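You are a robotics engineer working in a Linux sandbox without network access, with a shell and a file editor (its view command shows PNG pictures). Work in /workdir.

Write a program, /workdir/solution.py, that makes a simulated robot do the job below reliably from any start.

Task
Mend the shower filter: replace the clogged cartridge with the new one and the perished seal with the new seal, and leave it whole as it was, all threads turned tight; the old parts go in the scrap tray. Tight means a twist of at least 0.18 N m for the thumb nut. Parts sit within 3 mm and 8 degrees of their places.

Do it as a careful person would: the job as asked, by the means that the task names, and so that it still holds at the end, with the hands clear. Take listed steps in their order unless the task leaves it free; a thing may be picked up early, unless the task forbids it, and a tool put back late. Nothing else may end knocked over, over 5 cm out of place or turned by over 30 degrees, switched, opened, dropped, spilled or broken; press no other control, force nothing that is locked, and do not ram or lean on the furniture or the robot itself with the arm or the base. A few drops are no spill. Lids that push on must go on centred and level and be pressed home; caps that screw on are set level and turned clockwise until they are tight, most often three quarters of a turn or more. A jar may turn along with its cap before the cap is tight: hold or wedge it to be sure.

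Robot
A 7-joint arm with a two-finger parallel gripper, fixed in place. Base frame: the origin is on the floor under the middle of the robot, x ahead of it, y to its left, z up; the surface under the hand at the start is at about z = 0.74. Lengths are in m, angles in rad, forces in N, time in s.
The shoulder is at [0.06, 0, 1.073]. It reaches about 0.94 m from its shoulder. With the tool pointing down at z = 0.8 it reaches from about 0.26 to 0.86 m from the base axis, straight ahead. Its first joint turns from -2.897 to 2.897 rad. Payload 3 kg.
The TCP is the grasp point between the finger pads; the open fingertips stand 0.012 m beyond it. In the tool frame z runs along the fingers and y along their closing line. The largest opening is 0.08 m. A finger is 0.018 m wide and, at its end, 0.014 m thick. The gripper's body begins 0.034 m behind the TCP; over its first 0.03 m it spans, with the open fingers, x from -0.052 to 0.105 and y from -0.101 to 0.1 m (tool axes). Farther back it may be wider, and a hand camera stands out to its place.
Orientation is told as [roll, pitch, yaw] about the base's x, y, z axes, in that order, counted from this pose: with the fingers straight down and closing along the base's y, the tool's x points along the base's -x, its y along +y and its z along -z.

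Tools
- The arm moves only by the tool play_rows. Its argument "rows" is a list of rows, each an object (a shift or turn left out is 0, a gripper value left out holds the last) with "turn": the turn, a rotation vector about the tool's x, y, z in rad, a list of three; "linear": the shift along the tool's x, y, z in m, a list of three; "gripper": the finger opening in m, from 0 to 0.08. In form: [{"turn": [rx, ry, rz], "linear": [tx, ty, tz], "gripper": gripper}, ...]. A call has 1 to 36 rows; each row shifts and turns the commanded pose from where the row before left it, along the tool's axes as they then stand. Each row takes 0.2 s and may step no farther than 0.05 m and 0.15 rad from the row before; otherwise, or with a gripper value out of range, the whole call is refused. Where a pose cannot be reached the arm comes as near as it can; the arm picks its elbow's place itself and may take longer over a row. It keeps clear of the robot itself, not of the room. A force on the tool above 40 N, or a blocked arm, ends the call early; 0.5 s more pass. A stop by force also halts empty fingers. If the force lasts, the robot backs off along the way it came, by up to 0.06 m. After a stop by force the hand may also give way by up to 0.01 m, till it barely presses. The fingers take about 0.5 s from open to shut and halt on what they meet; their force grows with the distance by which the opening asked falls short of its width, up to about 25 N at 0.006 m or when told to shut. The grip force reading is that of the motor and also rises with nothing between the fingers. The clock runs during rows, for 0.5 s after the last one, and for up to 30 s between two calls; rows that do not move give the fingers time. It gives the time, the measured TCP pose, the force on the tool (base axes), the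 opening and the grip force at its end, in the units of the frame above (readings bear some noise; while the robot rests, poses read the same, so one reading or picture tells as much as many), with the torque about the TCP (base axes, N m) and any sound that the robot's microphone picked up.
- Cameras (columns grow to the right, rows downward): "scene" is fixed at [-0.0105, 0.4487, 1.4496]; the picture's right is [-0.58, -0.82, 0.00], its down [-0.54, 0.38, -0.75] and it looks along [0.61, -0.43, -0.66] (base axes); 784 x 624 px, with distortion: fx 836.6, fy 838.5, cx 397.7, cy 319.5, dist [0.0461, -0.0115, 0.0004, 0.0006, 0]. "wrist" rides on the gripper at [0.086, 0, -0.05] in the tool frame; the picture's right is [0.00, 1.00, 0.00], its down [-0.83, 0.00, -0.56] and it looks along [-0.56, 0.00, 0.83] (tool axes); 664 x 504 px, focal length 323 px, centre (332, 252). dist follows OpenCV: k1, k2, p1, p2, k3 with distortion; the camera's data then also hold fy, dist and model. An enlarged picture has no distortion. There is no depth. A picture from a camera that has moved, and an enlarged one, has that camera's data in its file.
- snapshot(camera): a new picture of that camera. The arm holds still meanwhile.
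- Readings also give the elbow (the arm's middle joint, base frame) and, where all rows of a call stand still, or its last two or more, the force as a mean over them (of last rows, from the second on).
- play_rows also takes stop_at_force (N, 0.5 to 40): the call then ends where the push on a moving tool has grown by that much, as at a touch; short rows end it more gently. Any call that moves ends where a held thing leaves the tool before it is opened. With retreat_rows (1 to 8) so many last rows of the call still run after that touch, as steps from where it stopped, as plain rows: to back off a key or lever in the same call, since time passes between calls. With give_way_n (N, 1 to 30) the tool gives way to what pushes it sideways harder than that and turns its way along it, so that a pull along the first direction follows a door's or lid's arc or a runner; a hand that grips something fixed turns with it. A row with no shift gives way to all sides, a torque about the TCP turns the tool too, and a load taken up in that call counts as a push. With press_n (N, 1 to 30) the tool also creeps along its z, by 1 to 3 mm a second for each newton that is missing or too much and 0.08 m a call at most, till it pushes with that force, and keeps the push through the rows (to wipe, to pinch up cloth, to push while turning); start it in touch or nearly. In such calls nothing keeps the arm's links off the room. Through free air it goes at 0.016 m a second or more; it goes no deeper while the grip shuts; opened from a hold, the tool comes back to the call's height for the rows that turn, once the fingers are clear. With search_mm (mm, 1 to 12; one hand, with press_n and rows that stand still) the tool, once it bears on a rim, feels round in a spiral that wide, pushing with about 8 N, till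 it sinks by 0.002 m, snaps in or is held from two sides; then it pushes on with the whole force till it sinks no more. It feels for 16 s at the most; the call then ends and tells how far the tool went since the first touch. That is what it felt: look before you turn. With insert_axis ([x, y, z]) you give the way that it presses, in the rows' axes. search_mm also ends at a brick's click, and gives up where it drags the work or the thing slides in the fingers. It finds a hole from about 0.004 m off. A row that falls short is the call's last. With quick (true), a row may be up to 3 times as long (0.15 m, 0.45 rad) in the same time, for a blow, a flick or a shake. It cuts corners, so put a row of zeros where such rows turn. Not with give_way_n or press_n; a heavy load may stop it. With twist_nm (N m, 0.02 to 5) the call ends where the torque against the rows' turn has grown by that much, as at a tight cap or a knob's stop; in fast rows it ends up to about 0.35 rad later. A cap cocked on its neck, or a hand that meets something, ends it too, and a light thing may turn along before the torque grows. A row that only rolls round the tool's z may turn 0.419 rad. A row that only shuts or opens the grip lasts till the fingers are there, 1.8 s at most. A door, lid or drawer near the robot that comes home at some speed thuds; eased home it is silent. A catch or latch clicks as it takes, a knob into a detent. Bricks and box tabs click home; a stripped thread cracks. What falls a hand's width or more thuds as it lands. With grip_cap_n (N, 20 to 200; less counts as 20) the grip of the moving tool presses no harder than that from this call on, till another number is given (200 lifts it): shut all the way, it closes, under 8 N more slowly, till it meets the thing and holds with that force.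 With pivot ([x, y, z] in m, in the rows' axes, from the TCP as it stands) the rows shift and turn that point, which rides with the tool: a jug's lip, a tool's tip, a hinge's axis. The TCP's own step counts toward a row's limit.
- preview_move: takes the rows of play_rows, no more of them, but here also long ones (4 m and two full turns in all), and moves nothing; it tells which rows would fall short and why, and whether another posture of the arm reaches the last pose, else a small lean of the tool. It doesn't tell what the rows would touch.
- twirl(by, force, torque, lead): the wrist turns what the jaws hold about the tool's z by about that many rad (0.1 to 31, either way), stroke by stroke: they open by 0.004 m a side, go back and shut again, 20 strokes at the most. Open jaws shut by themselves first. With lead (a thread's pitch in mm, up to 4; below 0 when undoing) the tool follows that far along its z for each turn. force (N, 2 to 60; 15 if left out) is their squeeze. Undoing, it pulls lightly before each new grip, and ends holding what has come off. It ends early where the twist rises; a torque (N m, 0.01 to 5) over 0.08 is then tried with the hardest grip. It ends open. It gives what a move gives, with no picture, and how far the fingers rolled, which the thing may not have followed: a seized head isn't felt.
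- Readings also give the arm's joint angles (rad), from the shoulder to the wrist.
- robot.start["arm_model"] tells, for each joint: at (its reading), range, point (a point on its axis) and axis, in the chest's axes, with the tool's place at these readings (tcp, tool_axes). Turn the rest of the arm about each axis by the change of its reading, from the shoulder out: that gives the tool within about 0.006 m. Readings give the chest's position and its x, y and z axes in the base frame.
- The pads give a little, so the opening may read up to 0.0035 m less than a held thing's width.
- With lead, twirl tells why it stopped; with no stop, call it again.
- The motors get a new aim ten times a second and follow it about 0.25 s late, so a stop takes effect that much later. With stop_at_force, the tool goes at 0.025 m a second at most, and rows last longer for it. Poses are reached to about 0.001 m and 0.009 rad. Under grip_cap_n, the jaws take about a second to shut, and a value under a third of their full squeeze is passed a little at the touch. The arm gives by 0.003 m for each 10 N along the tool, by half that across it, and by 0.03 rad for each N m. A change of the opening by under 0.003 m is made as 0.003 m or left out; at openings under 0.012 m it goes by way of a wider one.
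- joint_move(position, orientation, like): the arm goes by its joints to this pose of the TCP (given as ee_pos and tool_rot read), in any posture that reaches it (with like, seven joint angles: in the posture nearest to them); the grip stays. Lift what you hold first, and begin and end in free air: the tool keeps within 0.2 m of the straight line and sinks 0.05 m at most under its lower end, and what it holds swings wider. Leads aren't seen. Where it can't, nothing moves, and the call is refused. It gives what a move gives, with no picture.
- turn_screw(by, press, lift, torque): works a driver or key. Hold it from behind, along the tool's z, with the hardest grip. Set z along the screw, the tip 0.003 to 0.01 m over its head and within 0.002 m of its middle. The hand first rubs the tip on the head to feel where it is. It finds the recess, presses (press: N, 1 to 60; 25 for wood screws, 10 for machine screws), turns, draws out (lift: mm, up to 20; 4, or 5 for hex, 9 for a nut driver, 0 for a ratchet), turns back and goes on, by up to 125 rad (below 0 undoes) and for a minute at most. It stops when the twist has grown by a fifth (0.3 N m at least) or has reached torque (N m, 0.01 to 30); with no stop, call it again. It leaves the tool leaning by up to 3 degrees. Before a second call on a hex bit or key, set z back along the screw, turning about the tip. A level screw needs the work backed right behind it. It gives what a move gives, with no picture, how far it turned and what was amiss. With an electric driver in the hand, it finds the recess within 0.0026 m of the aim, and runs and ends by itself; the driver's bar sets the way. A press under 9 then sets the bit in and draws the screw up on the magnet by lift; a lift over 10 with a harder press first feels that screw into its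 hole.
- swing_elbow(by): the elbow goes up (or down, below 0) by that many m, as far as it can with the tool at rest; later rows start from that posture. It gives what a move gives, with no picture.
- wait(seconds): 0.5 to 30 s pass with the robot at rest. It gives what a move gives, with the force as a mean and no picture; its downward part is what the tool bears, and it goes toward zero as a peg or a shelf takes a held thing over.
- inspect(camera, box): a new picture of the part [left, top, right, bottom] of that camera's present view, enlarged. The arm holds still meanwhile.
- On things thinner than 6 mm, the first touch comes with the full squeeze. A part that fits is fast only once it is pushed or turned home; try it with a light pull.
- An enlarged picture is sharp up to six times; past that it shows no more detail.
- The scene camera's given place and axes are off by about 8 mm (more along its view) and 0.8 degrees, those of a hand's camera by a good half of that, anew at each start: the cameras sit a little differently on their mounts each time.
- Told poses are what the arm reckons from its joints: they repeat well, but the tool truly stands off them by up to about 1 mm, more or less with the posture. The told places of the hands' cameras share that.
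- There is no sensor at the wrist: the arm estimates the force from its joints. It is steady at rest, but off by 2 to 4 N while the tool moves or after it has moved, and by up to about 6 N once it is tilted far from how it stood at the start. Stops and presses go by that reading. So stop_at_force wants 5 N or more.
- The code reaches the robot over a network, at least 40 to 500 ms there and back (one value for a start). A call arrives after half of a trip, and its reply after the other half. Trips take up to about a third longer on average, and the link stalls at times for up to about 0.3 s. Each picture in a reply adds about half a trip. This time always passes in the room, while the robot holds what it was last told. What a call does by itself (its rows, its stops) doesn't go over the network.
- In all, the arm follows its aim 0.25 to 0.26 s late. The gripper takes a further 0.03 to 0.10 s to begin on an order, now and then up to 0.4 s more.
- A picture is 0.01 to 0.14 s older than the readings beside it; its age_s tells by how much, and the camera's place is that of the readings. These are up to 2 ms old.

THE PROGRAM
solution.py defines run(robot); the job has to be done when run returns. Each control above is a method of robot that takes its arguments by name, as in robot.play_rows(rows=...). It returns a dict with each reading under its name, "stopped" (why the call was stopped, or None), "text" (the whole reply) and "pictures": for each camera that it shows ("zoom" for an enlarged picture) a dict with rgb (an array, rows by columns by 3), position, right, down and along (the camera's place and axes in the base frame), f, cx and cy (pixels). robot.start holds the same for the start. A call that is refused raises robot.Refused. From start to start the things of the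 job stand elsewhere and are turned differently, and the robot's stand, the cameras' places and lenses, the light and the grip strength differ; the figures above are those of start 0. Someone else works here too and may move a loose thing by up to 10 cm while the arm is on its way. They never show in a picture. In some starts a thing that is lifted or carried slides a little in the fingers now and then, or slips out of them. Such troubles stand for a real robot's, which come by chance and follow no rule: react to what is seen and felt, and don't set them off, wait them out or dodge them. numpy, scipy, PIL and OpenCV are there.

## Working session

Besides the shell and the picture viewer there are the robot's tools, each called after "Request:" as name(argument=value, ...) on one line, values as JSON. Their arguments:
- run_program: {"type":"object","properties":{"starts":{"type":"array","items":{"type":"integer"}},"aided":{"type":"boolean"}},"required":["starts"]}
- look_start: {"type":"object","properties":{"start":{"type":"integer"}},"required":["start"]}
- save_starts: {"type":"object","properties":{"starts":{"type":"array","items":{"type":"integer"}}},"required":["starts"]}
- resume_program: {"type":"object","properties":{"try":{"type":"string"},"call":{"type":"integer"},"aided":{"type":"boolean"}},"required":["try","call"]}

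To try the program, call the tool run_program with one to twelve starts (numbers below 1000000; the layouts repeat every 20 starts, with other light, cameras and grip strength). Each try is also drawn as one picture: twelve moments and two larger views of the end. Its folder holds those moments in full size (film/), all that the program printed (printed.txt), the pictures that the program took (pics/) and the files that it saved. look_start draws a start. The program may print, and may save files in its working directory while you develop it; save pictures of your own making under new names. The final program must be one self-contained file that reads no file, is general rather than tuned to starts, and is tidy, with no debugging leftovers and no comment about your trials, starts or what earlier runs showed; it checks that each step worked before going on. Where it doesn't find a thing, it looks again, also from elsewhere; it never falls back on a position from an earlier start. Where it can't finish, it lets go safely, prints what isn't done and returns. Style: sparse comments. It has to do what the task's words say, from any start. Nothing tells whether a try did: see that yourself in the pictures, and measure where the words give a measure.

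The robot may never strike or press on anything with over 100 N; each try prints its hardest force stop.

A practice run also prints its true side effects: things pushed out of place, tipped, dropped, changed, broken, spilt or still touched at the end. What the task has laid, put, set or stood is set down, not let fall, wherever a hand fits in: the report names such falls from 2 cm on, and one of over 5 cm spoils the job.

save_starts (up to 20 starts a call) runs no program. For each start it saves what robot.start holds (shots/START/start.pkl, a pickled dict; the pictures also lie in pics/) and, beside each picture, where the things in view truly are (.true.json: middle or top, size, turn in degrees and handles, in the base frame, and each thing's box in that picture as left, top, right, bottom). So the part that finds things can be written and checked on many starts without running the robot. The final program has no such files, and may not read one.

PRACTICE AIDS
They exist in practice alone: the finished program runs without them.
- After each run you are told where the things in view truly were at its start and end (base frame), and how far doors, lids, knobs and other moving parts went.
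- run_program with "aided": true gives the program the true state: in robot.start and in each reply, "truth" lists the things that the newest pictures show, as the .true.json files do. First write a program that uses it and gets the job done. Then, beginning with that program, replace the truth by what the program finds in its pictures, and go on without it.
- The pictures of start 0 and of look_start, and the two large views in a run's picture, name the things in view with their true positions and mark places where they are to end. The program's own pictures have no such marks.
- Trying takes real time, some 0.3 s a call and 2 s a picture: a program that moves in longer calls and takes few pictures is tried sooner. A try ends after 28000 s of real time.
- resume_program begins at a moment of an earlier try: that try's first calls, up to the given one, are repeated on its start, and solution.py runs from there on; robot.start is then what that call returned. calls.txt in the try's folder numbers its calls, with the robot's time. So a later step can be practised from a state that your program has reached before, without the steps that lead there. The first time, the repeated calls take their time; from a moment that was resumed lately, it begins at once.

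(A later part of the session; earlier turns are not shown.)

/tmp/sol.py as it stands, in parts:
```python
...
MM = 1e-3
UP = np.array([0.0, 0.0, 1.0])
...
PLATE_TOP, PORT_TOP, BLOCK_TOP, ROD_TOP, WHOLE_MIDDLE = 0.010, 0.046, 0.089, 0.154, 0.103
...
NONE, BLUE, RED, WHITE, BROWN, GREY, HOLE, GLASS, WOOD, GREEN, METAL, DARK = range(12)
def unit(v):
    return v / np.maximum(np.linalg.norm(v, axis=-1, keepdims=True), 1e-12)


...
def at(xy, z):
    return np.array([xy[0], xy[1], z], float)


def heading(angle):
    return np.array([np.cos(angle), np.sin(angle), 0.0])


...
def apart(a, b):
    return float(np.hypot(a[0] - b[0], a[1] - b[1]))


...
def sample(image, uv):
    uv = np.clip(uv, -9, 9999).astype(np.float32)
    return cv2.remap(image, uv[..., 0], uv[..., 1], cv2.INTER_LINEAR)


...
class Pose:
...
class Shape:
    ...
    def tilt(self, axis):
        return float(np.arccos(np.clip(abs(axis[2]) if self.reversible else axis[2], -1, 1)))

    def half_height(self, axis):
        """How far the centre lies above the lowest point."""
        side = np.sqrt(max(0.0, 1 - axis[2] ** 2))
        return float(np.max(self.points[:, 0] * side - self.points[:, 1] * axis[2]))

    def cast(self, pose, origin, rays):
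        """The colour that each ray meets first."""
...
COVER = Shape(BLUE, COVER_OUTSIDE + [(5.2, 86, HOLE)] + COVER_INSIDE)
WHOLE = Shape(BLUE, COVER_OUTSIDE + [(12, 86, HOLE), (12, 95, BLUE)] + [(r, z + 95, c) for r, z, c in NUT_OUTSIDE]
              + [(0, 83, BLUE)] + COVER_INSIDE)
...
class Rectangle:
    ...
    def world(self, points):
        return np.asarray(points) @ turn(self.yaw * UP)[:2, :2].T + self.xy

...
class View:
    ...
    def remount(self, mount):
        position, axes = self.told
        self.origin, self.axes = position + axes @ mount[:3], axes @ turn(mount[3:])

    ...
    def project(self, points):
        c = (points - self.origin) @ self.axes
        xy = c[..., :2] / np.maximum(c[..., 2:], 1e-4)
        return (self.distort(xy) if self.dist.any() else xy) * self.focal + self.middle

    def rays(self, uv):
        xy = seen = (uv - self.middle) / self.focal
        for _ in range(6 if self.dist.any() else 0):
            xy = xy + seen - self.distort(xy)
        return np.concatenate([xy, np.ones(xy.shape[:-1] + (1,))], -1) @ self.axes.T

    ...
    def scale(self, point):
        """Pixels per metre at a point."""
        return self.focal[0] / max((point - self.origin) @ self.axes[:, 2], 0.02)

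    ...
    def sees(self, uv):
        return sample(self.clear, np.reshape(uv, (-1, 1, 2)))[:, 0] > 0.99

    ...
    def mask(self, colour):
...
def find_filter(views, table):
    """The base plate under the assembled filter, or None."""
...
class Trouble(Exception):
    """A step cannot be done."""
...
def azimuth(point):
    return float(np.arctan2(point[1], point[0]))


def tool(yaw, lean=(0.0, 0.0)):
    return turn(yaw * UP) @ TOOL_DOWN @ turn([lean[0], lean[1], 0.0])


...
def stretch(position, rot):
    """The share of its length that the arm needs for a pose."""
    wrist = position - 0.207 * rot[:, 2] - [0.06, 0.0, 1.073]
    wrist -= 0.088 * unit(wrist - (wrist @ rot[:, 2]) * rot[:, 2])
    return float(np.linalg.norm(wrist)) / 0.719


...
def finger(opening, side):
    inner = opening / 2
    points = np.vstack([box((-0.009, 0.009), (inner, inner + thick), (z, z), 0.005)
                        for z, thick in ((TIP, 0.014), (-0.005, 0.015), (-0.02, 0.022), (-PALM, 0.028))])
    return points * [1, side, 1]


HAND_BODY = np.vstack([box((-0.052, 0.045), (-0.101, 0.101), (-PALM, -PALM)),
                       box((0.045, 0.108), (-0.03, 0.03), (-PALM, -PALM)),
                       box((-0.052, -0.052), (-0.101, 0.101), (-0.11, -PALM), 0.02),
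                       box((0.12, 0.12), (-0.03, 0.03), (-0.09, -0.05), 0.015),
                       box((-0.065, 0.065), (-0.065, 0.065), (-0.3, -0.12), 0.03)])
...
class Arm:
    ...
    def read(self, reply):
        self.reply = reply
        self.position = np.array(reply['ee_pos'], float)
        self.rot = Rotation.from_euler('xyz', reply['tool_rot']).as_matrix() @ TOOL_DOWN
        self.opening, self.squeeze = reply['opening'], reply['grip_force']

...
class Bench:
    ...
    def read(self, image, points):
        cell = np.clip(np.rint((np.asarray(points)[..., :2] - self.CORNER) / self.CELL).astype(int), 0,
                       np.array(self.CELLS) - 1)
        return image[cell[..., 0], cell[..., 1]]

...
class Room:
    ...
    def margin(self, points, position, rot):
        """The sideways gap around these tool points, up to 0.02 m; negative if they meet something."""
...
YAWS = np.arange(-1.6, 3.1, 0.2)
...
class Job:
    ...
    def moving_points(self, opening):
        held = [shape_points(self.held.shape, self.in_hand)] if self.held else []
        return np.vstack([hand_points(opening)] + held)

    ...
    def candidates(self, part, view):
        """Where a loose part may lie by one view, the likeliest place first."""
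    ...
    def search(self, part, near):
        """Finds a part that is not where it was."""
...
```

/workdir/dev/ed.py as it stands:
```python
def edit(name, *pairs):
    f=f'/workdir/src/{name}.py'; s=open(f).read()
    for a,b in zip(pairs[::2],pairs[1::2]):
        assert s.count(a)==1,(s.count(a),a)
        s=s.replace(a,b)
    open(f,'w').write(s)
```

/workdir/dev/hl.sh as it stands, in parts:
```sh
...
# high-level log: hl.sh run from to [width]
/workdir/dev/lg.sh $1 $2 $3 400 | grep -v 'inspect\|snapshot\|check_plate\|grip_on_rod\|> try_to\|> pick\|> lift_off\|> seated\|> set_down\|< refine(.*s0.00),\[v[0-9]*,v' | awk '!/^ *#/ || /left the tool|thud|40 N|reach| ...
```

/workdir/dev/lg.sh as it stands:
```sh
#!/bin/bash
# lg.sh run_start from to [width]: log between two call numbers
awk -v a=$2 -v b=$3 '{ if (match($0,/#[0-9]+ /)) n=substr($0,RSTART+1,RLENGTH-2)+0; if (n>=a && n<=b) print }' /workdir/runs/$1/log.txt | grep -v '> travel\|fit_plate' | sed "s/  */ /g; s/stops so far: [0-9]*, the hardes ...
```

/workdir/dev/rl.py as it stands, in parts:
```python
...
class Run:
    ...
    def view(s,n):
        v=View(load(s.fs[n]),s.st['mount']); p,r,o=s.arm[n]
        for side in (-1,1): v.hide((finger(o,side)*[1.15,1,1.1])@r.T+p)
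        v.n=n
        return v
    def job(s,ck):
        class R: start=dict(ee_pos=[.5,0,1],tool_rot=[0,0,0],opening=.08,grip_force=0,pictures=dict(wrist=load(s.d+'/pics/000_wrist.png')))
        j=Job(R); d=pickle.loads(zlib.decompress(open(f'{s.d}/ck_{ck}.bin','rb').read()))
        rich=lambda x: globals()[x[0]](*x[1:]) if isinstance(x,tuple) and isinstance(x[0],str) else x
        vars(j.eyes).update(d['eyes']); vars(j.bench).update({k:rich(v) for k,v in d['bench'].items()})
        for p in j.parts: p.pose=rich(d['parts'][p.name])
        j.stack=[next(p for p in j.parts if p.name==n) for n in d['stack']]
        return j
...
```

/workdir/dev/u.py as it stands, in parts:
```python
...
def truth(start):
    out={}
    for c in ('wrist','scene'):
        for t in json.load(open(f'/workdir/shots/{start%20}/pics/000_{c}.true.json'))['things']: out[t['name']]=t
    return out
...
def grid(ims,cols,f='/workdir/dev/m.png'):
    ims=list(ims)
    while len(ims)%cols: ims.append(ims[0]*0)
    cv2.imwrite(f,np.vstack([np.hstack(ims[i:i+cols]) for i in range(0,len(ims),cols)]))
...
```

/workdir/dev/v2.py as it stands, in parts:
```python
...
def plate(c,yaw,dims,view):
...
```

View /workdir/dev/m.png

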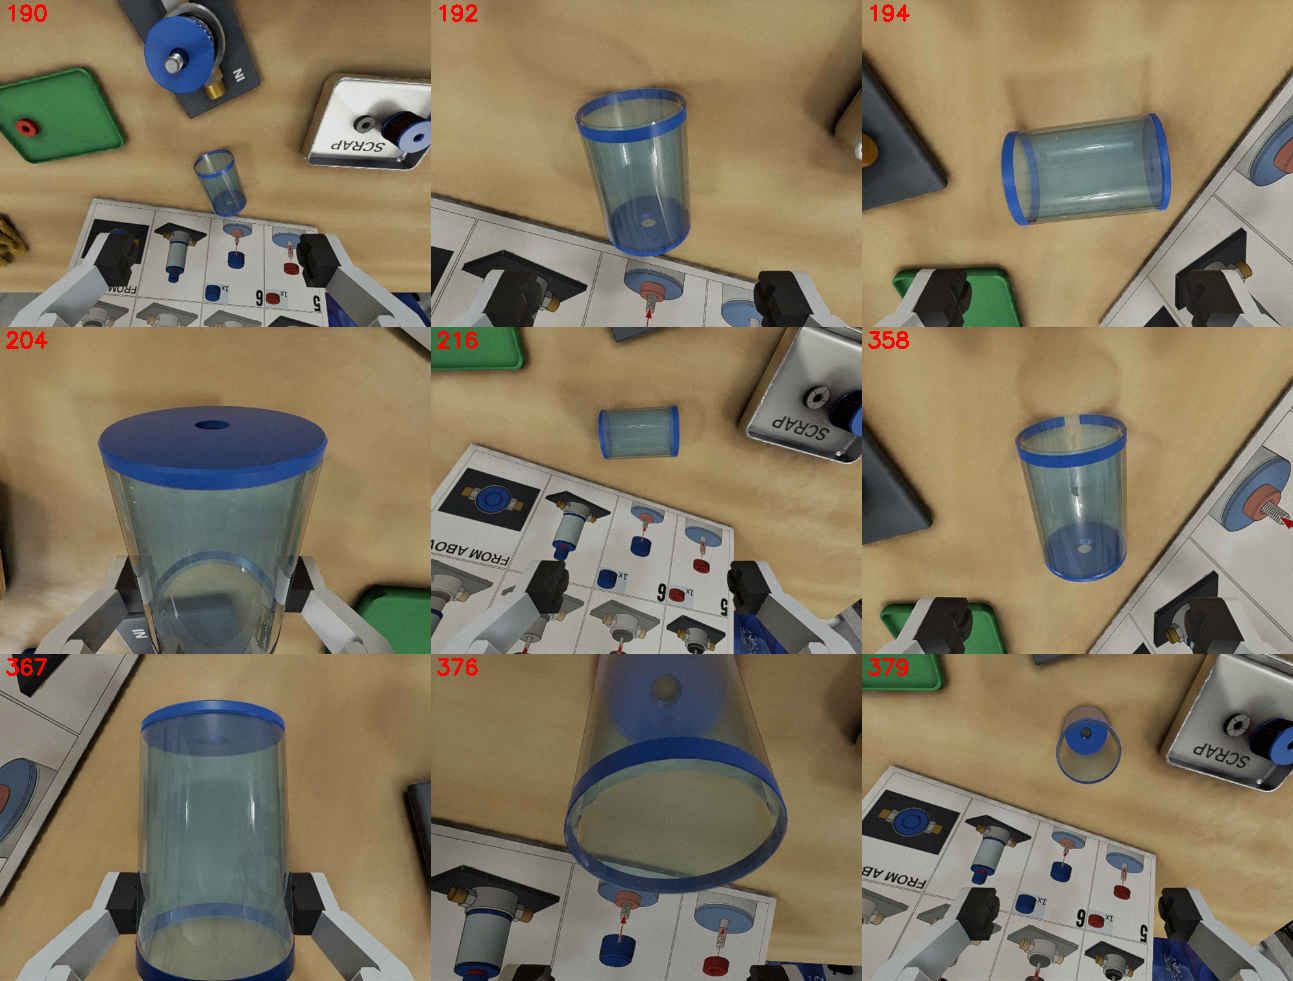

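```bash
cd /workdir && cat > dev/drops.py <<'E'
import re,sys,numpy as np
num=r'[-0-9.e]+'
def vec(s): return np.array([float(x) for x in re.findall(num,s)])
for r in sys.argv[1:]:
    try: L=open(r+'/log.txt').read().split('\n')
    except: continue
    head=None;t0=None;p=None
    for i,l in enumerate(L):
        m=re.search(r'check_plate.*R\((\[.*?\])',l)
        if m: head=vec(m[1])
        m=re.search(r'#(\d+) (\d+)r .*t=([\d.]+) p=(\[.*?\]).* g=([\d.]+)',l)
        if m:
            if float(m[5])>2 and t0 is None: t0,p0=float(m[3]),vec(m[4])
            n,t,p=m[1],float(m[3]),vec(m[4]); row=re.search(r'row (\d+)',l); rows=m[2]
            if float(m[5])<1 and 'left the' not in l: t0=None
        m=re.search(r'> recover\((.*)\)',l)
        if m:
            res=next((x for x in L[i:] if '< search' in x or '! search' in x),'')
            tr=re.search(r'TRUE (\[.*?\]).*tilt(\d+)',res) or re.search(r'TRUE (\[.*?\]).*tilt(\d+)',' '.join(L[i:i+60]))
            e=vec(tr[1]) if tr else np.zeros(3)
            print(r[5:],f'#{n} {m[1]:17s} row {row and row[1]}/{rows} dt {t-(t0 or 0):.1f} from {np.hypot(*(p0[:2]-head)):.2f} way {np.linalg.norm(p-p0):.3f} h {p[2]-.74:.3f} dhead {np.hypot(*(p[:2]-head)):.3f} -> dhead {np.hypot(*(e[:2]-head)):.3f} moved {np.hypot(*(e[:2]-p[:2])):.3f} z {e[2]-.74:.3f} tilt {tr and tr[2]}', 'FAIL' if '! search' in res else '')
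E
python3 dev/drops.py runs/0*
```

```text
Traceback (most recent call last):
  File "/workdir/dev/drops.py", line 21, in <module>
    print(r[5:],f'#{n} {m[1]:17s} row {row and row[1]}/{rows} dt {t-(t0 or 0):.1f} from {np.hypot(*(p0[:2]-head)):.2f} way {np.linalg.norm(p-p0):.3f} h {p[2]-.74:.3f} dhead {np.hypot(*(p[:2]-head)):.3f} -> dhead {np.hypot(*(e[:2]-head)):.3f} moved {np.hypot(*(e[:2]-p[:2])):.3f} z {e[2]-.74:.3f} tilt {tr and tr[2]}', 'FAIL' if '! search' in res else '')
                    ^
NameError: name 'n' is not defined. Did you mean: 'np'?
```

```bash
cd /workdir && sed -i 's/^        if m:\n            res/XX/; s/head=None;t0=None;p=None/head=np.zeros(2);t0=None;p=None/' dev/drops.py && python3 - <<'E'
s=open('/workdir/dev/drops.py').read()
s=s.replace("        if m:\n            res=","        if m and p is not None:\n            res=")
open('/workdir/dev/drops.py','w').write(s)
E
python3 dev/drops.py runs/0* 2>&1 | tail -20
```

```text
014_start2 #83 thumb nut         row 32/36 dt 13.4 from 0.00 way 0.167 h 0.085 dhead 0.149 -> dhead 0.156 moved 0.006 z 0.010 tilt 0 
014_start3 #172 cover             row 6/6 dt 2.0 from 0.18 way 0.020 h 0.100 dhead 0.183 -> dhead 0.207 moved 0.036 z 0.043 tilt 0 
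017_start3 #348 new seal          row 16/23 dt 248.1 from 0.24 way 0.231 h 0.090 dhead 0.138 -> dhead 0.109 moved 0.049 z 0.004 tilt 0 
017_start3 #1059 new seal          row 17/23 dt 5.9 from 0.19 way 0.199 h 0.167 dhead 0.058 -> dhead 0.217 moved 0.224 z 0.011 tilt 90 FAIL
028_start3 #84 thumb nut         row 33/34 dt 13.0 from 0.00 way 0.187 h 0.050 dhead 0.151 -> dhead 0.158 moved 0.008 z 0.010 tilt 0 
028_start4 #174 cover             row 6/6 dt 2.1 from 0.14 way 0.020 h 0.101 dhead 0.140 -> dhead 0.142 moved 0.001 z 0.043 tilt 0 
029_start10 #77 thumb nut         row None/36 dt 165.5 from 0.00 way 0.206 h 0.043 dhead 0.170 -> dhead 0.170 moved 0.002 z 0.010 tilt 0 
029_start8 #231 thumb nut         row 6/34 dt 3.7 from 0.16 way 0.036 h 0.045 dhead 0.147 -> dhead 0.167 moved 0.020 z 0.010 tilt 0 
030_start14 #99 perished seal     row 7/8 dt 1.7 from 0.00 way 0.027 h 0.172 dhead 0.001 -> dhead 0.001 moved 0.002 z 0.142 tilt 0 
030_start15 #143 new cartridge     row 12/24 dt 6.0 from 0.20 way 0.130 h 0.136 dhead 0.113 -> dhead 0.090 moved 0.023 z 0.022 tilt 90 
030_start15 #245 new seal          row 6/29 dt 4.8 from 0.27 way 0.053 h 0.044 dhead 0.224 -> dhead 0.249 moved 0.026 z 0.008 tilt 0 
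030_start18 #186 cover             row 15/23 dt 6.0 from 0.18 way 0.179 h 0.222 dhead 0.074 -> dhead 0.188 moved 0.115 z 0.029 tilt 90 
030_start19 #194 new seal          row 7/28 dt 3.7 from 0.25 way 0.064 h 0.052 dhead 0.200 -> dhead 0.220 moved 0.020 z 0.008 tilt 0 
```

```bash
cd /workdir/dev && python3 -c "
from rl import *
r=Run('030_start18'); ims=[]
for n in [190,192,194,216,358,379,376,437,439]:
    v=r.view(n); hue,sat,val=v.hsv
    im=v.rgb[...,::-1].copy()*0.6
    im[(hue>190)&(hue<260)&(sat>0.15)]=(255,255,0)
    im[v.mask(BLUE)>0]=(255,0,0); im[v.mask(WOOD)>0]*=0.4
    ims.append(cv2.resize(im.astype(np.uint8),(432,328)))
grid(ims,3)"; sed -n '/set_down(\[0.614/,$p' ../runs/030_start18/log.txt | grep 'refine\|> examine\|candidates' | sed 's/  */ /g; s/, /,/g; s/ s0.00)/)/g; s/yaw[-0-9.]* //' | cut -c1-200 | head -8
```

```text
 < refine(cover,P([0.6046 0.1333 0.7834] ax[0. 0. 1.]),[v376]) = P([0.6046 0.1333 0.7834] ax[0. 0. 1.]) TRUE [0.605,0.134,0.819] tilt155 [0.766,0.872] @369
 < candidates(cover,v379) = [P([1.1927 0.5432 0.7694] ax[-0.38 -0.92 0. ] s0.78),P([ 0.7356 -0.1263 0.7694] ax[0. 1. 0.] s0.62),P([0.9256 0.0443 0.7694] ax[-0.38 0.92 0. ] s0.52),P([0.5526 0.1276 0.78
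 > examine(cover,[1.1927 0.5432 0.7694])
 > examine(cover,[ 0.7356 -0.1263 0.7694])
 < refine(cover,P([ 0.7378 -0.0911 0.7694] ax[ 0.92 -0.38 0. ]),[v381,v383]) = P([ 0.7431 -0.0797 0.7696] ax[ 0.92 -0.39 0. ] s0.08) TRUE [0.605,0.134,0.819] tilt155 [0.766,0.872] @369
 < refine(cover,P([ 0.7484 -0.0779 0.7694] ax[ 0.71 -0.71 0. ]),[v381,v383]) = P([ 0.7392 -0.0743 0.769 ] ax[ 0.77 -0.64 0. ] s0.08) TRUE [0.605,0.134,0.819] tilt155 [0.766,0.872] @369
 < refine(cover,P([ 0.7267 -0.0972 0.7694] ax[ 0.71 -0.71 0. ]),[v381,v383]) = P([ 0.7226 -0.1001 0.7691] ax[ 0.72 -0.7 0. ] s0.05) TRUE [0.605,0.134,0.819] tilt155 [0.766,0.872] @369
 < refine(cover,P([ 0.7465 -0.0762 0.7694] ax[ 0.92 -0.38 0. ]),[v381,v383]) = P([ 0.7475 -0.06 0.7691] ax[ 0.95 -0.31 -0. ] s0.10) TRUE [0.605,0.134,0.819] tilt155 [0.766,0.872] @369
```

View /workdir/dev/m.png

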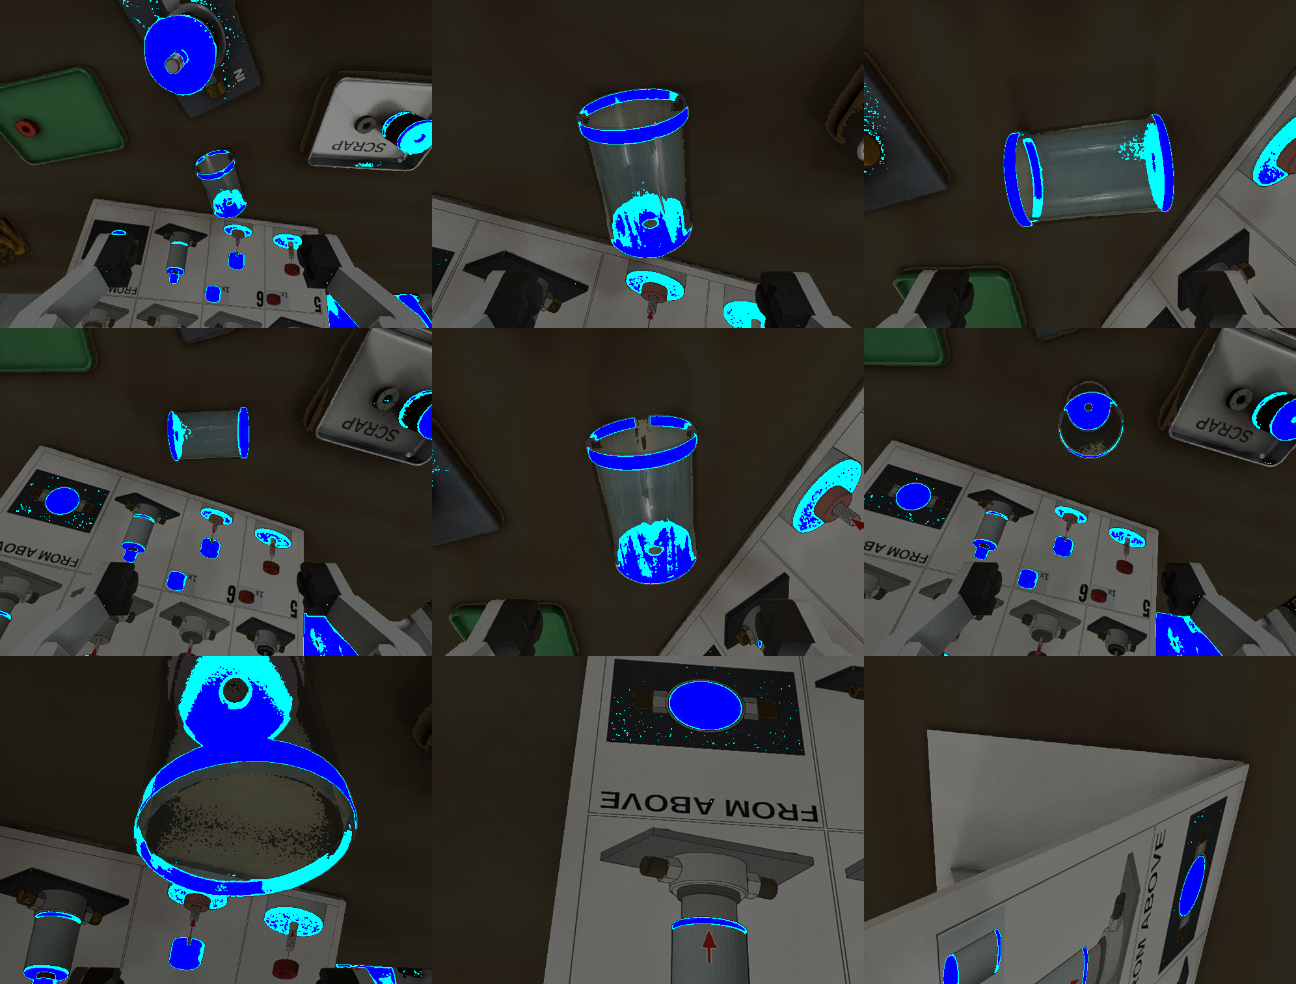

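```bash
cd /workdir && n=$(grep -n '> discard(clogged' runs/029_start8/log.txt | cut -d: -f1); sed -n "$n,+16p" runs/029_start8/log.txt | grep -v 'fit_plate\|inspect\|snapshot' | sed 's/  */ /g; s/, /,/g' | cut -c1-175; for s in 029_start9 029_start11 030_start13 030_start15 030_start16; do grep -B14 -m1 '        > examine(\(cover\|new seal, . 0.6497\|new cartridge, . 0.5449\)' runs/$s/log.txt | grep 'refine' | sed 's/  */ /g; s/, /,/g; s/ax\[0. 0. 1.\]//g' | cut -c1-190; done
```

```text
 > discard(clogged cartridge)
 > travel([0.7214 0.4167 0.8351],rot[0.52 0. 0. ])
 #134 24r t=243.0 p=[0.7218,0.4159,0.8352] r=[0.002,-0.002,0.517] F=[0.3,-0.5,-3.1] Tz=0.23 o=0.0432 g=27.9
 < check_scrap() = 0.0000 R([0.7176 0.4568] 96.0) TRUE [0.718,0.456,0.754] yaw-84.0 tilt0 [0.74,0.768] @135
 < check_grasp() = None in_hand P([-0.0012 -0.0002 0.0174] ax[ 0. 0. -1.] s0.82) world P([0.7229 0.4164 0.8178] ax[-0.01 0. 1. ] s0.00) TRUE [0.722,0.416,0.817] yaw-58.0 tilt0
 > set_down([0.7214 0.4167 0.7799],rot[0.52 0. 0. ])
 #137 10r {'stop_at_force': 8} t=246.1 p=[0.7227,0.4156,0.7888] r=[0.002,-0.002,0.525] F=[0.6,-0.8,2.1] Tz=0.52 o=0.0432 g=28.2
 #138 11r {'stop_at_force': 5} t=248.7 p=[0.723,0.4164,0.7798] r=[0.002,-0.002,0.525] F=[0.6,-0.3,-1.8] Tz=0.19 o=0.0432 g=28.3 stopped in row 10: the force on the tool change
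 #139 2r t=249.7 p=[0.7227,0.4161,0.7807] r=[0.002,-0.002,0.525] F=[1.0,-0.2,-3.8] Tz=0.11 o=0.0432 g=27.9
 #140 6r {'stop_at_force': 5} t=251.1 p=[0.7227,0.4159,0.7799] r=[0.002,-0.002,0.525] F=[0.2,-0.7,-2.4] Tz=0.13 o=0.0432 g=27.8 stopped in row 4: the force on the tool changed
 #141 2r t=252.4 p=[0.7227,0.4159,0.7799] r=[0.002,-0.002,0.525] F=[0.1,0.0,-2.8] Tz=0.16 o=0.0582 g=0.0
 < discard = True 
CHECKPOINT 141 5
> bring(new cartridge,_,_)
 > pick(new cartridge,True)
 < refine(cover,P([ 0.4536 -0.0746 0.7835]  s0.78),[v166]) = P([ 0.4536 -0.0746 0.7835]  s0.00) TRUE [0.409,-0.102,0.783] yaw-124.0 tilt0 [0.74,0.826] @166
 < refine(new seal,P([ 0.6444 -0.1726 0.7565] ax[1. 0. 0.] s0.81),[v182]) = P([ 0.6413 -0.1747 0.7564] ax[1. 0.05 0. ] s0.35) TRUE [0.648,-0.174,0.748] yaw-78.0 tilt0 [0.744,0.753] @182
 < refine(cover,P([ 0.4403 -0.1056 0.7836]  s0.76),[v205]) = P([ 0.4403 -0.1056 0.7836]  s0.00) TRUE [0.39,-0.138,0.783] yaw-144.0 tilt0 [0.74,0.826] @205
 < refine(cover,P([ 0.5299 -0.0309 0.7836] ax[-0. -0. 1.] s0.78),[v159]) = P([ 0.5299 -0.0309 0.7836] ax[-0. -0. 1.] s0.00) TRUE [0.475,-0.009,0.783] yaw-110.0 tilt0 [0.74,0.826] @159
```

```bash
cd /workdir/dev && ls ../runs/029_start8/ck_* | tr '\n' ' ' && python3 -c "
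from rl import *
r=Run('029_start8'); import glob
cks=sorted(int(f.split('_')[-1][:-4]) for f in glob.glob(r.d+'/ck_*')); j=r.job(cks[4]); b=j.bench
p=j.old_cartridge; j.stack.remove(p); j.held=p; j.in_hand=Pose(np.array([0,0,.0175]),np.array([0,0,-1.]))
room=j.room(); pts=j.moving_points(p.gape); print(b.level,b.scrap,j.old_seal.pose)
for xy in ([0.7214,0.4167],b.scrap.world([-.03,0.01]),b.scrap.world([-.03,0.02])):
  xy=np.array(xy)
  print(xy,[ (round(y,1),room.margin(pts,at(xy,.7819),tool(azimuth(xy)+y))) for y in YAWS[::2]], stretch(at(xy,.87),tool(0)),stretch(at(xy,.78),tool(0)))
"
```

```text
../runs/029_start8/ck_0.bin ../runs/029_start8/ck_108.bin ../runs/029_start8/ck_125.bin ../runs/029_start8/ck_141.bin ../runs/029_start8/ck_163.bin ../runs/029_start8/ck_188.bin ../runs/029_start8/ck_21.bin ../runs/029_start8/ck_221.bin ../runs/029_start8/ck_92.bin 0.7403982183395611 Rectangle(xy=array([0.7176, 0.4568]), yaw=np.float64(1.6755160819145565), size=(0.156, 0.116)) Pose(centre=array([0.7107, 0.4462, 0.7476]), axis=array([-0.007 ,  0.0056,  1.    ]), score=0.0)
[0.7214 0.4167] [(np.float64(-1.6), -0.01), (np.float64(-1.2), -0.01), (np.float64(-0.8), -0.01), (np.float64(-0.4), -0.01), (np.float64(-0.0), -0.01), (np.float64(0.4), -0.01), (np.float64(0.8), -0.01), (np.float64(1.2), -0.01), (np.float64(1.6), -0.01), (np.float64(2.0), -0.01), (np.float64(2.4), -0.01), (np.float64(2.8), -0.01)] 0.964858488862508 0.972228184086417
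[0.7108 0.4259] [(np.float64(-1.6), -0.01), (np.float64(-1.2), -0.01), (np.float64(-0.8), -0.01), (np.float64(-0.4), -0.01), (np.float64(-0.0), -0.01), (np.float64(0.4), -0.01), (np.float64(0.8), -0.01), (np.float64(1.2), -0.01), (np.float64(1.6), -0.01), (np.float64(2.0), -0.01), (np.float64(2.4), -0.01), (np.float64(2.8), -0.01)] 0.9593621329708938 0.9667737277048816
[0.7009 0.4248] [(np.float64(-1.6), -0.01), (np.float64(-1.2), -0.01), (np.float64(-0.8), -0.01), (np.float64(-0.4), -0.01), (np.float64(-0.0), -0.01), (np.float64(0.4), -0.01), (np.float64(0.8), -0.01), (np.float64(1.2), -0.01), (np.float64(1.6), -0.01), (np.float64(2.0), -0.01), (np.float64(2.4), -0.01), (np.float64(2.8), -0.01)] 0.947011029549454 0.9545185322927191
```

```bash
cd /workdir/dev && cat > pale.py <<'E'
from rl import *
for d in sorted(glob.glob('/workdir/runs/029_*')+glob.glob('/workdir/runs/030_*')+glob.glob('/workdir/runs/028_start[234]')):
    r=Run(d.split('/')[-1]); cks=sorted(int(f.split('_')[-1][:-4]) for f in glob.glob(r.d+'/ck_*')); j=r.job(cks[1]); b=j.bench
    out=[]
    ns=[n for n in r.fs if n<cks[1]]
    P=[];S=[];W=[]
    for n in ns:
        v=r.view(n); hue,sat,val=v.hsv; ch=sat*val/v.light; bl=(hue>195)&(hue<255)
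        for rect,z,acc,pts in ((b.plate,.01,P,[(x,y) for x in np.linspace(-.07,.07,30) for y in (-.045,-.04,.04,.045)]),(b.scrap,.004,S,[(x,y) for x in np.linspace(-.05,.05,20) for y in np.linspace(-.03,.03,10)])):
            w=rect.world(np.array(pts)); uv=v.project(np.c_[w,np.full(len(w),b.level+z)]); k=v.sees(uv)&(WHOLE.cast(Pose(at(b.plate.xy,b.level+WHOLE_MIDDLE),UP),v.origin,v.rays(uv))==NONE)
            u=np.rint(uv[k]).astype(int); acc+= list(np.c_[(ch*bl)[u[:,1],u[:,0]],(sat*bl)[u[:,1],u[:,0]]])
    P=np.array(P);S=np.array(S)
    print(d[-11:],f'light {v.light:.0f} plate chroma',np.percentile(P[:,0],[50,95]).round(2),'sat',np.percentile(P[:,1],[50,95]).round(2),'scrap chroma',np.percentile(S[:,0],[50,95]).round(2),'sat',np.percentile(S[:,1],[50,95]).round(2))
E
python3 pale.py
```

```text
/028_start2 light 215 plate chroma [0.03 0.04] sat [0.07 0.1 ] scrap chroma [0.   0.04] sat [0.   0.04]
/028_start3 light 170 plate chroma [0.04 0.05] sat [0.1  0.13] scrap chroma [0. 0.] sat [0. 0.]
/028_start4 light 172 plate chroma [0.04 0.05] sat [0.1  0.12] scrap chroma [0. 0.] sat [0. 0.]
/029_start1 light 156 plate chroma [0.09 0.11] sat [0.21 0.26] scrap chroma [0.06 0.07] sat [0.04 0.05]
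029_start10 light 174 plate chroma [0.06 0.07] sat [0.16 0.19] scrap chroma [0.   0.03] sat [0.   0.04]
029_start11 light 172 plate chroma [0.04 0.06] sat [0.08 0.12] scrap chroma [0.   0.06] sat [0.   0.06]
/029_start5 light 184 plate chroma [0. 0.] sat [0. 0.] scrap chroma [0. 0.] sat [0. 0.]
/029_start6 light 175 plate chroma [0.04 0.05] sat [0.09 0.11] scrap chroma [0. 0.] sat [0. 0.]
/029_start7 light 188 plate chroma [0.06 0.08] sat [0.15 0.2 ] scrap chroma [0. 0.] sat [0. 0.]
/029_start8 light 182 plate chroma [0.06 0.07] sat [0.14 0.17] scrap chroma [0. 0.] sat [0. 0.]
/029_start9 light 201 plate chroma [0.02 0.03] sat [0.04 0.09] scrap chroma [0.   0.01] sat [0.   0.01]
/030_start0 light 176 plate chroma [0.08 0.1 ] sat [0.17 0.2 ] scrap chroma [0.   0.04] sat [0.   0.05]
030_start12 light 184 plate chroma [0.04 0.06] sat [0.1  0.15] scrap chroma [0. 0.] sat [0. 0.]
030_start13 light 217 plate chroma [0.02 0.03] sat [0.04 0.1 ] scrap chroma [0. 0.] sat [0. 0.]
030_start14 light 240 plate chroma [0.04 0.05] sat [0.08 0.11] scrap chroma [0. 0.] sat [0. 0.]
030_start15 light 190 plate chroma [0.1  0.12] sat [0.21 0.24] scrap chroma [0.03 0.05] sat [0.03 0.05]
030_start16 light 202 plate chroma [0.02 0.04] sat [0.05 0.08] scrap chroma [0. 0.] sat [0. 0.]
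030_start17 light 190 plate chroma [0.06 0.08] sat [0.14 0.18] scrap chroma [0.   0.02] sat [0.   0.03]
030_start18 light 146 plate chroma [0.04 0.06] sat [0.11 0.16] scrap chroma [0. 0.] sat [0. 0.]
030_start19 light 204 plate chroma [0.04 0.05] sat [0.09 0.12] scrap chroma [0. 0.] sat [0. 0.]
```

```bash
cd /workdir/dev && cp -r ../src ../dev/src_030 && python3 - <<'E'
from ed import edit
edit('a_vision',
'BLUE: lambda: (hue > 200) & (hue < 250) & (sat > 0.36) & (sat * val > 30),',
'BLUE: lambda: (hue > 195) & (hue < 255) & (sat > 0.2) & (sat * shade > 0.14),',
'''    def cast(self, pose, origin, rays):
        """The colour that each ray meets first."""''','''    def cast(self, pose, origin, rays, through=NONE):
        """The colour that each ray meets first, other than `through`."""''',
'''                if z0 == z1:
                    t = (z0''','''                if label == through:
                    continue
                if z0 == z1:
                    t = (z0''',
'''    labels = shape.cast(pose, view.origin, view.rays(grid[extra:len(line) - extra, extra:len(line) - extra]))
''','''    rays = view.rays(grid[extra:len(line) - extra, extra:len(line) - extra])
    labels = shape.cast(pose, view.origin, rays, through=GLASS if shape is COVER else NONE)
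''',
'''def hole_contrast(''','''def ground_share(shape, pose, view):
    """The share of table top or green tray in what surrounds a shape in the picture."""
    a = np.linspace(0, 2 * np.pi, 40, endpoint=False)
    ring = np.column_stack([np.cos(a), np.sin(a)]) * view.scale(pose.centre)
    uv = view.project(pose.centre) + np.stack([(shape.size + gap) * ring for gap in (0.004, 0.012, 0.02)])
    ground = sample((view.mask(WOOD) + view.mask(GREEN)) * view.clear, uv)
    return float(ground.sum() / max(sample(view.clear, uv).sum(), 30))


def hole_contrast(''')
E
cat > chk.py <<'E'
from rl import *
# survey and hover looks on all saved runs
for d in sorted(glob.glob('/workdir/runs/029_*')+glob.glob('/workdir/runs/030_*')+glob.glob('/workdir/runs/028_start[234]')):
    r=Run(d.split('/')[-1]); cks=sorted(int(f.split('_')[-1][:-4]) for f in glob.glob(r.d+'/ck_*')); j=r.job(cks[1]); b=j.bench
    s=int(d.split('start')[-1]); T=truth(s); ns=[n for n in r.fs if n<cks[1]]
    vs=[r.view(n) for n in ns[:3]]
    for v in vs: v.remount(np.zeros(6))
    p=find_filter(vs,.74); e=apart(p.xy,b.plate.xy)*1e3 if p else -1
    out=f'{d[-11:]} views {len(ns)} filter err {e:.0f}'
    for part in (j.new_cartridge,j.new_seal):
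        ref=part.pose; part.pose=None
        for n in ns[2:3]:
            c=j.candidates(part,r.view(n))
            out+=f' | {len(c)} '+(f'err {apart(c[0].centre,ref.centre)*1e3:.0f} z{c[0].axis[2]:.0f} s{c[0].score:.2f} next {c[1].score if len(c)>1 else 0:.2f}' if c else '')
        part.pose=ref
    print(out)
E
python3 chk.py; grep -c measure_filter ../runs/030_start18/log.txt; dev=1; sed -n 1,50p ../runs/030_start18/log.txt | grep 'find_filter\|< measure\|find_trays' | cut -c1-200
```

```text
/028_start2 views 7 filter err 8 | 2 err 1 z1 s0.86 next 0.85 | 1 err 0 z1 s0.67 next 0.00
/028_start3 views 7 filter err 7 | 3 err 2 z1 s0.84 next 0.84 | 1 err 0 z1 s0.63 next 0.00
/028_start4 views 7 filter err 11 | 4 err 1 z1 s0.90 next 0.87 | 1 err 0 z1 s0.73 next 0.00
/029_start1 views 7 filter err 9 | 2 err 1 z1 s0.89 next 0.82 | 1 err 0 z1 s0.69 next 0.00
029_start10 views 7 filter err 3 | 4 err 2 z1 s0.85 next 0.83 | 1 err 0 z1 s0.73 next 0.00
029_start11 views 7 filter err 5 | 3 err 0 z1 s0.83 next 0.55 | 2 err 0 z1 s0.70 next 0.68
/029_start5 views 21 filter err 8 | 2 err 1 z1 s0.78 next 0.70 | 1 err 1 z1 s0.75 next 0.00
/029_start6 views 7 filter err 5 | 4 err 0 z1 s0.84 next 0.66 | 1 err 0 z1 s0.57 next 0.00
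/029_start7 views 7 filter err 2 | 3 err 2 z1 s0.85 next 0.84 | 1 err 0 z1 s0.68 next 0.00
/029_start8 views 7 filter err 1 | 2 err 0 z1 s0.85 next 0.82 | 1 err 0 z1 s0.61 next 0.00
4
  < find_filter([v3,v5,v7], 0.7400) = R([0.4363 0.0819] 24.0) 
  < measure_filter = False None TRUE [0.436, 0.081, 0.817] yaw-156.0 tilt0 [0.74, 0.894] @15 level 0.7400 mount [0. 0. 0. 0. 0. 0.]
  < find_filter([v21,v23,v25], 0.7400) = R([0.4377 0.0811] 24.0) 
  < measure_filter = True R([0.4344 0.0795] 23.9) TRUE [0.436, 0.081, 0.817] yaw-156.0 tilt0 [0.74, 0.894] @33 level 0.7404 mount [ 0.0003 -0.0022 -0.0032 -0.0038 -0.0093  0.0022]
  < find_trays([v21,v23,v25,v27,v29,v31]) = True R([0.5269 0.312 ] 87.0) TRUE [0.527, 0.313, 0.754] yaw-94.0 tilt0 [0.74, 0.768] @33Traceback (most recent call last):
  File "/workdir/dev/chk.py", line 14, in <module>
    out+=f' | {len(c)} '+(f'err {apart(c[0].centre,ref.centre)*1e3:.0f} z{c[0].axis[2]:.0f} s{c[0].score:.2f} next {c[1].score if len(c)>1 else 0:.2f}' if c else '')
                                                   ^^^^^^^^^^
AttributeError: 'NoneType' object has no attribute 'centre'
```

```bash
cd /workdir && grep -c 'measure_filter = False' runs/029*/log.txt runs/030*/log.txt | grep -v ':0'; dev/lg.sh 029_start5 13 20 190; dev/lg.sh 029_start5 33 40 190 | grep -v snapshot; dev/lg.sh 030_start18 13 19 190; dev/lg.sh 030_start18 33 39 190 | grep -v 'snapshot\|find_tr\|candid'
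```

```text
runs/029_start5/log.txt:2
runs/029_start9/log.txt:1
runs/030_start18/log.txt:1
 #13 snapshot {'camera': 'wrist'}
 #14 14r t=27.1 p=[0.6626,0.0591,0.9355] r=[0.0,0.002,-1.314] F=[0.0,-0.8,0.8] Tz=0.04 o=0.08 g=0.0
 #15 snapshot {'camera': 'wrist'}
 #16 2r t=29.1 p=[0.6552,0.0616,0.939] r=[0.0,0.002,-1.313] F=[0.2,-0.1,0.3] Tz=-0.05 o=0.045 g=0.1
 #17 12r {saf: 6.0} t=32.1 p=[0.6549,0.0611,0.8916] r=[0.0,0.002,-1.313] F=[-0.6,1.4,1.8] Tz=0.01 o=0.045 g=0.2
 #18 10r {saf: 6.0} t=34.8 p=[0.6554,0.0613,0.8834] r=[0.0,0.002,-1.313] F=[-1.6,1.9,6.1] Tz=-0.02 o=0.0453 g=0.6
 #19 11r t=37.7 p=[0.655,0.0606,1.0015] r=[0.0,0.002,-1.313] F=[-1.6,1.5,-1.6] Tz=-0.2 o=0.045 g=0.1
 < measure_filter = False None TRUE [0.656,0.06,0.817] yaw-82.0 tilt0 [0.74,0.894] @15 level 0.7400 mount [0. 0. 0. 0. 0. 0.]
 #20 13r t=41.0 p=[0.4689,0.1804,1.0995] r=[0.0,-0.002,0.003] F=[0.7,1.0,1.6] Tz=0.0 o=0.08 g=0.0
 #34 2r t=67.3 p=[0.6555,0.0609,0.9394] r=[-0.002,0.0,-1.314] F=[-0.4,-0.2,0.6] Tz=-0.01 o=0.045 g=0.1
 #35 12r {saf: 6.0} t=70.4 p=[0.6558,0.0613,0.8934] r=[-0.003,0.0,-1.314] F=[0.7,1.7,2.2] Tz=0.0 o=0.045 g=0.0
 #36 10r {saf: 6.0} t=73.1 p=[0.6557,0.0613,0.8833] r=[0.0,0.0,-1.314] F=[-0.1,1.4,4.5] Tz=-0.12 o=0.0449 g=0.0
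 #37 11r t=76.0 p=[0.6553,0.0611,1.0048] r=[-0.003,0.0,-1.314] F=[-0.6,1.5,-0.7] Tz=-0.11 o=0.045 g=0.0
 < measure_filter = False None TRUE [0.656,0.06,0.817] yaw-82.0 tilt0 [0.74,0.894] @33 level 0.7400 mount [0. 0. 0. 0. 0. 0.]
 #38 13r t=79.3 p=[0.39,-0.019,1.0989] r=[0.004,0.0,-0.002] F=[0.2,2.3,0.7] Tz=-0.09 o=0.08 g=0.1
 #40 8r t=81.9 p=[0.4197,0.1,1.0992] r=[0.002,-0.002,0.6] F=[0.0,-1.1,1.6] Tz=-0.1 o=0.08 g=0.0
 #13 snapshot {'camera': 'wrist'}
 #14 14r t=29.1 p=[0.4367,0.0813,0.935] r=[-0.004,0.0,-1.216] F=[0.6,-0.7,1.2] Tz=-0.09 o=0.0799 g=0.1
 #15 snapshot {'camera': 'wrist'}
 #16 2r t=30.9 p=[0.4351,0.0792,0.9399] r=[-0.002,0.002,-1.216] F=[0.9,-0.5,-0.2] Tz=0.01 o=0.0449 g=0.0
 #17 12r {saf: 6.0} t=34.0 p=[0.4348,0.0797,0.8931] r=[-0.002,0.0,-1.215] F=[-0.7,-0.4,0.5] Tz=-0.23 o=0.0449 g=0.1
 #18 10r {saf: 6.0} t=36.8 p=[0.4347,0.0797,0.8831] r=[-0.002,0.0,-1.215] F=[-2.1,-0.6,3.4] Tz=-0.09 o=0.0449 g=0.0
 #19 11r t=39.7 p=[0.4345,0.0797,1.0053] r=[-0.002,0.0,-1.216] F=[-0.2,-0.6,0.4] Tz=0.06 o=0.0449 g=0.1
 < measure_filter = False None TRUE [0.436,0.081,0.817] yaw-156.0 tilt0 [0.74,0.894] @15 level 0.7400 mount [0. 0. 0. 0. 0. 0.]
 #34 2r t=69.7 p=[0.4345,0.0792,0.9348] r=[0.002,-0.004,-1.222] F=[0.3,-0.4,-0.6] Tz=0.12 o=0.0449 g=0.1
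 #35 12r {saf: 6.0} t=72.8 p=[0.4346,0.0794,0.8877] r=[0.0,-0.002,-1.222] F=[-0.3,0.0,-0.2] Tz=-0.08 o=0.0449 g=0.1
 #36 10r {saf: 6.0} t=74.7 p=[0.4346,0.0798,0.883] r=[0.0,-0.002,-1.222] F=[0.7,-0.6,0.8] Tz=0.1 o=0.0449 g=0.1 stopped in row 6: the force on the tool changed by as much as was asked; the c
 #37 2r t=75.8 p=[0.4345,0.0797,0.8843] r=[0.002,-0.002,-1.222] F=[0.6,-0.9,-0.3] Tz=0.03 o=0.0449 g=0.1
 #38 7r {saf: 6.0} t=77.3 p=[0.4346,0.0799,0.8834] r=[0.0,-0.002,-1.222] F=[0.3,-0.5,0.6] Tz=0.08 o=0.0449 g=0.0 stopped in row 4: the force on the tool changed by as much as was asked; the 
 #39 6r t=79.2 p=[0.4341,0.0791,0.9351] r=[0.002,-0.004,-1.222] F=[-0.3,0.5,-1.0] Tz=-0.04 o=0.0449 g=0.0
 < measure_filter = True R([0.4344 0.0795] 23.9) TRUE [0.436,0.081,0.817] yaw-156.0 tilt0 [0.74,0.894] @33 level 0.7404 mount [ 0.0003 -0.0022 -0.0032 -0.0038 -0.0093 0.0022]
CHECKPOINT 39 1
> unscrew()
 > grip_on_rod(thumb nut,-1.4000,0.0000)
```

```bash
cd /workdir/dev && python3 - <<'E'
from ed import edit
edit('b_arm',
'''class Dropped(Exception):''','''class Blocked(Trouble):
    """The arm does not get to a pose."""


class Missing(Trouble):
    """A part is nowhere to be seen."""


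class Dropped(Exception):''',
'''def box(x, y, z''','''def wrist_points(position, rot):
    """The underside of the wrist joint, which comes low when the fingers point outward."""
    z, outward = rot[:, 2], heading(azimuth(position))
    centre = position - 0.207 * z - 0.088 * unit(outward - (outward @ z) * z)
    return centre + box((-0.05, 0.05), (-0.05, 0.05), (-0.07, -0.07), 0.02)


def box(x, y, z''',
"raise Trouble('a pose is out of reach')","raise Blocked('a pose is out of reach')",
'''    def margin(self, points, position, rot):
        """The sideways gap around these tool points, up to 0.02 m; negative if they meet something."""
        points = points @ rot.T + position
        gap = -0.01
        for cells, heights in zip(self.MARGINS, self.grown):
            if np.any(points[:, 2] < self.bench.read(heights, points) + 0.3 * MM):
                break
            gap = cells * self.bench.CELL
        return gap
''','''    def gap(self, points):
        """The sideways gap around some points, up to 0.02 m; below -0.1 if they meet something."""
        gap = None
        for cells, heights in zip(self.MARGINS, self.grown):
            inside = np.sum(points[:, 2] < self.bench.read(heights, points) + 0.3 * MM)
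            if inside:
                return -0.1 - 0.01 * np.sqrt(inside) if gap is None else gap
            gap = cells * self.bench.CELL
        return gap

    def margin(self, points, position, rot):
        """The gap around the wrist and these tool points."""
        return self.gap(np.vstack([points @ rot.T + position, wrist_points(position, rot)]))
''',
'''        points = points @ rot.T + at(xy, 0)
''','''        points = np.vstack([points @ rot.T + at(xy, 0), wrist_points(at(xy, 0), rot)])
''',
'''class Room:
''','''def tip_depth(rot):
    """How far the fingertips reach below the TCP."""
    return float(-np.min(finger(0.02, 1) @ rot[2]))


def stance(shape, in_hand, upright):
    """The hand's lean for setting a held part down, and by how much its tilt then misses the aim.

    The part is to stand, if that is asked and the hand can lean so far; otherwise it is to lie."""
    axis = -in_hand.axis if shape.reversible and in_hand.axis[2] > 0 else in_hand.axis
    slant = np.arctan2(axis[0], -axis[2])
    if abs(slant) < 0.05:
        return 0.0, 0.0
    standing, lying = [], []
    for lean in np.r_[LEANS, np.clip(slant, LEANS[0], LEANS[-1])]:
        rot = tool(0.0, (0, lean))
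        tilt = shape.tilt(rot @ axis)
        height = max(shape.half_height(rot @ axis) - rot[2] @ in_hand.centre, tip_depth(rot))
        if height + np.min(HAND_BODY @ rot[2]) > 2 * MM:
            standing.append((tilt, lean))
            lying.append((abs(tilt - np.pi / 2) + 0.1 * abs(lean), lean))
    if min(standing)[0] < 0.6 * np.arctan2(shape.radius, shape.height / 2) or not upright and abs(slant) < 0.8:
        return min(standing)[::-1]
    return min(lying)[1], 2 + min(lying)[0]


class Room:
''',
'''def hand_points(opening):''','''YAWS = np.arange(-1.6, 3.1, 0.2)
LEANS = np.radians(np.arange(-30, 66, 5))


def hand_points(opening):''')
E
grep -n 'levelled\|LEANS\|YAWS\|\.margin(' ../src/c_job.py
```

```text
18:YAWS = np.arange(-1.6, 3.1, 0.2)
19:LEANS = np.radians(np.arange(-25, 51, 5))
265:        return room.margin(line, np.zeros(3), np.eye(3)) >= 0
270:        for yaw, back in product(YAWS, (0.0, 0.05, 0.1, 0.2)):
309:        yaws = azimuth(pose.centre) + YAWS if standing else azimuth(pose.axis) + np.array([0, np.pi])
310:        leans = LEANS if not standing or upright and pose.axis[2] < 0 else [0.0]
325:            cost += 0.03 * abs(needed - np.clip(needed, LEANS[0], LEANS[-1])) * upright + (part.gape - opening)
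327:            margin = room.margin(hand_points(opening), position, rot) if part not in self.stack else 0.02
333:    def levelled(self, yaw):
338:        return tool(yaw, (0, np.clip(lean, LEANS[0], LEANS[-1]) if abs(lean) > 0.05 else 0.0))
343:        for (xy, cost), yaw in product(spots, YAWS[::2]):
344:            rot = self.levelled(azimuth(xy) + yaw) if upright else tool(azimuth(xy) + yaw)
347:                margin = room.margin(points, position + 2 * MM * UP, rot)
485:            rot = self.levelled(azimuth(bench.plate.xy) + yaw)
```

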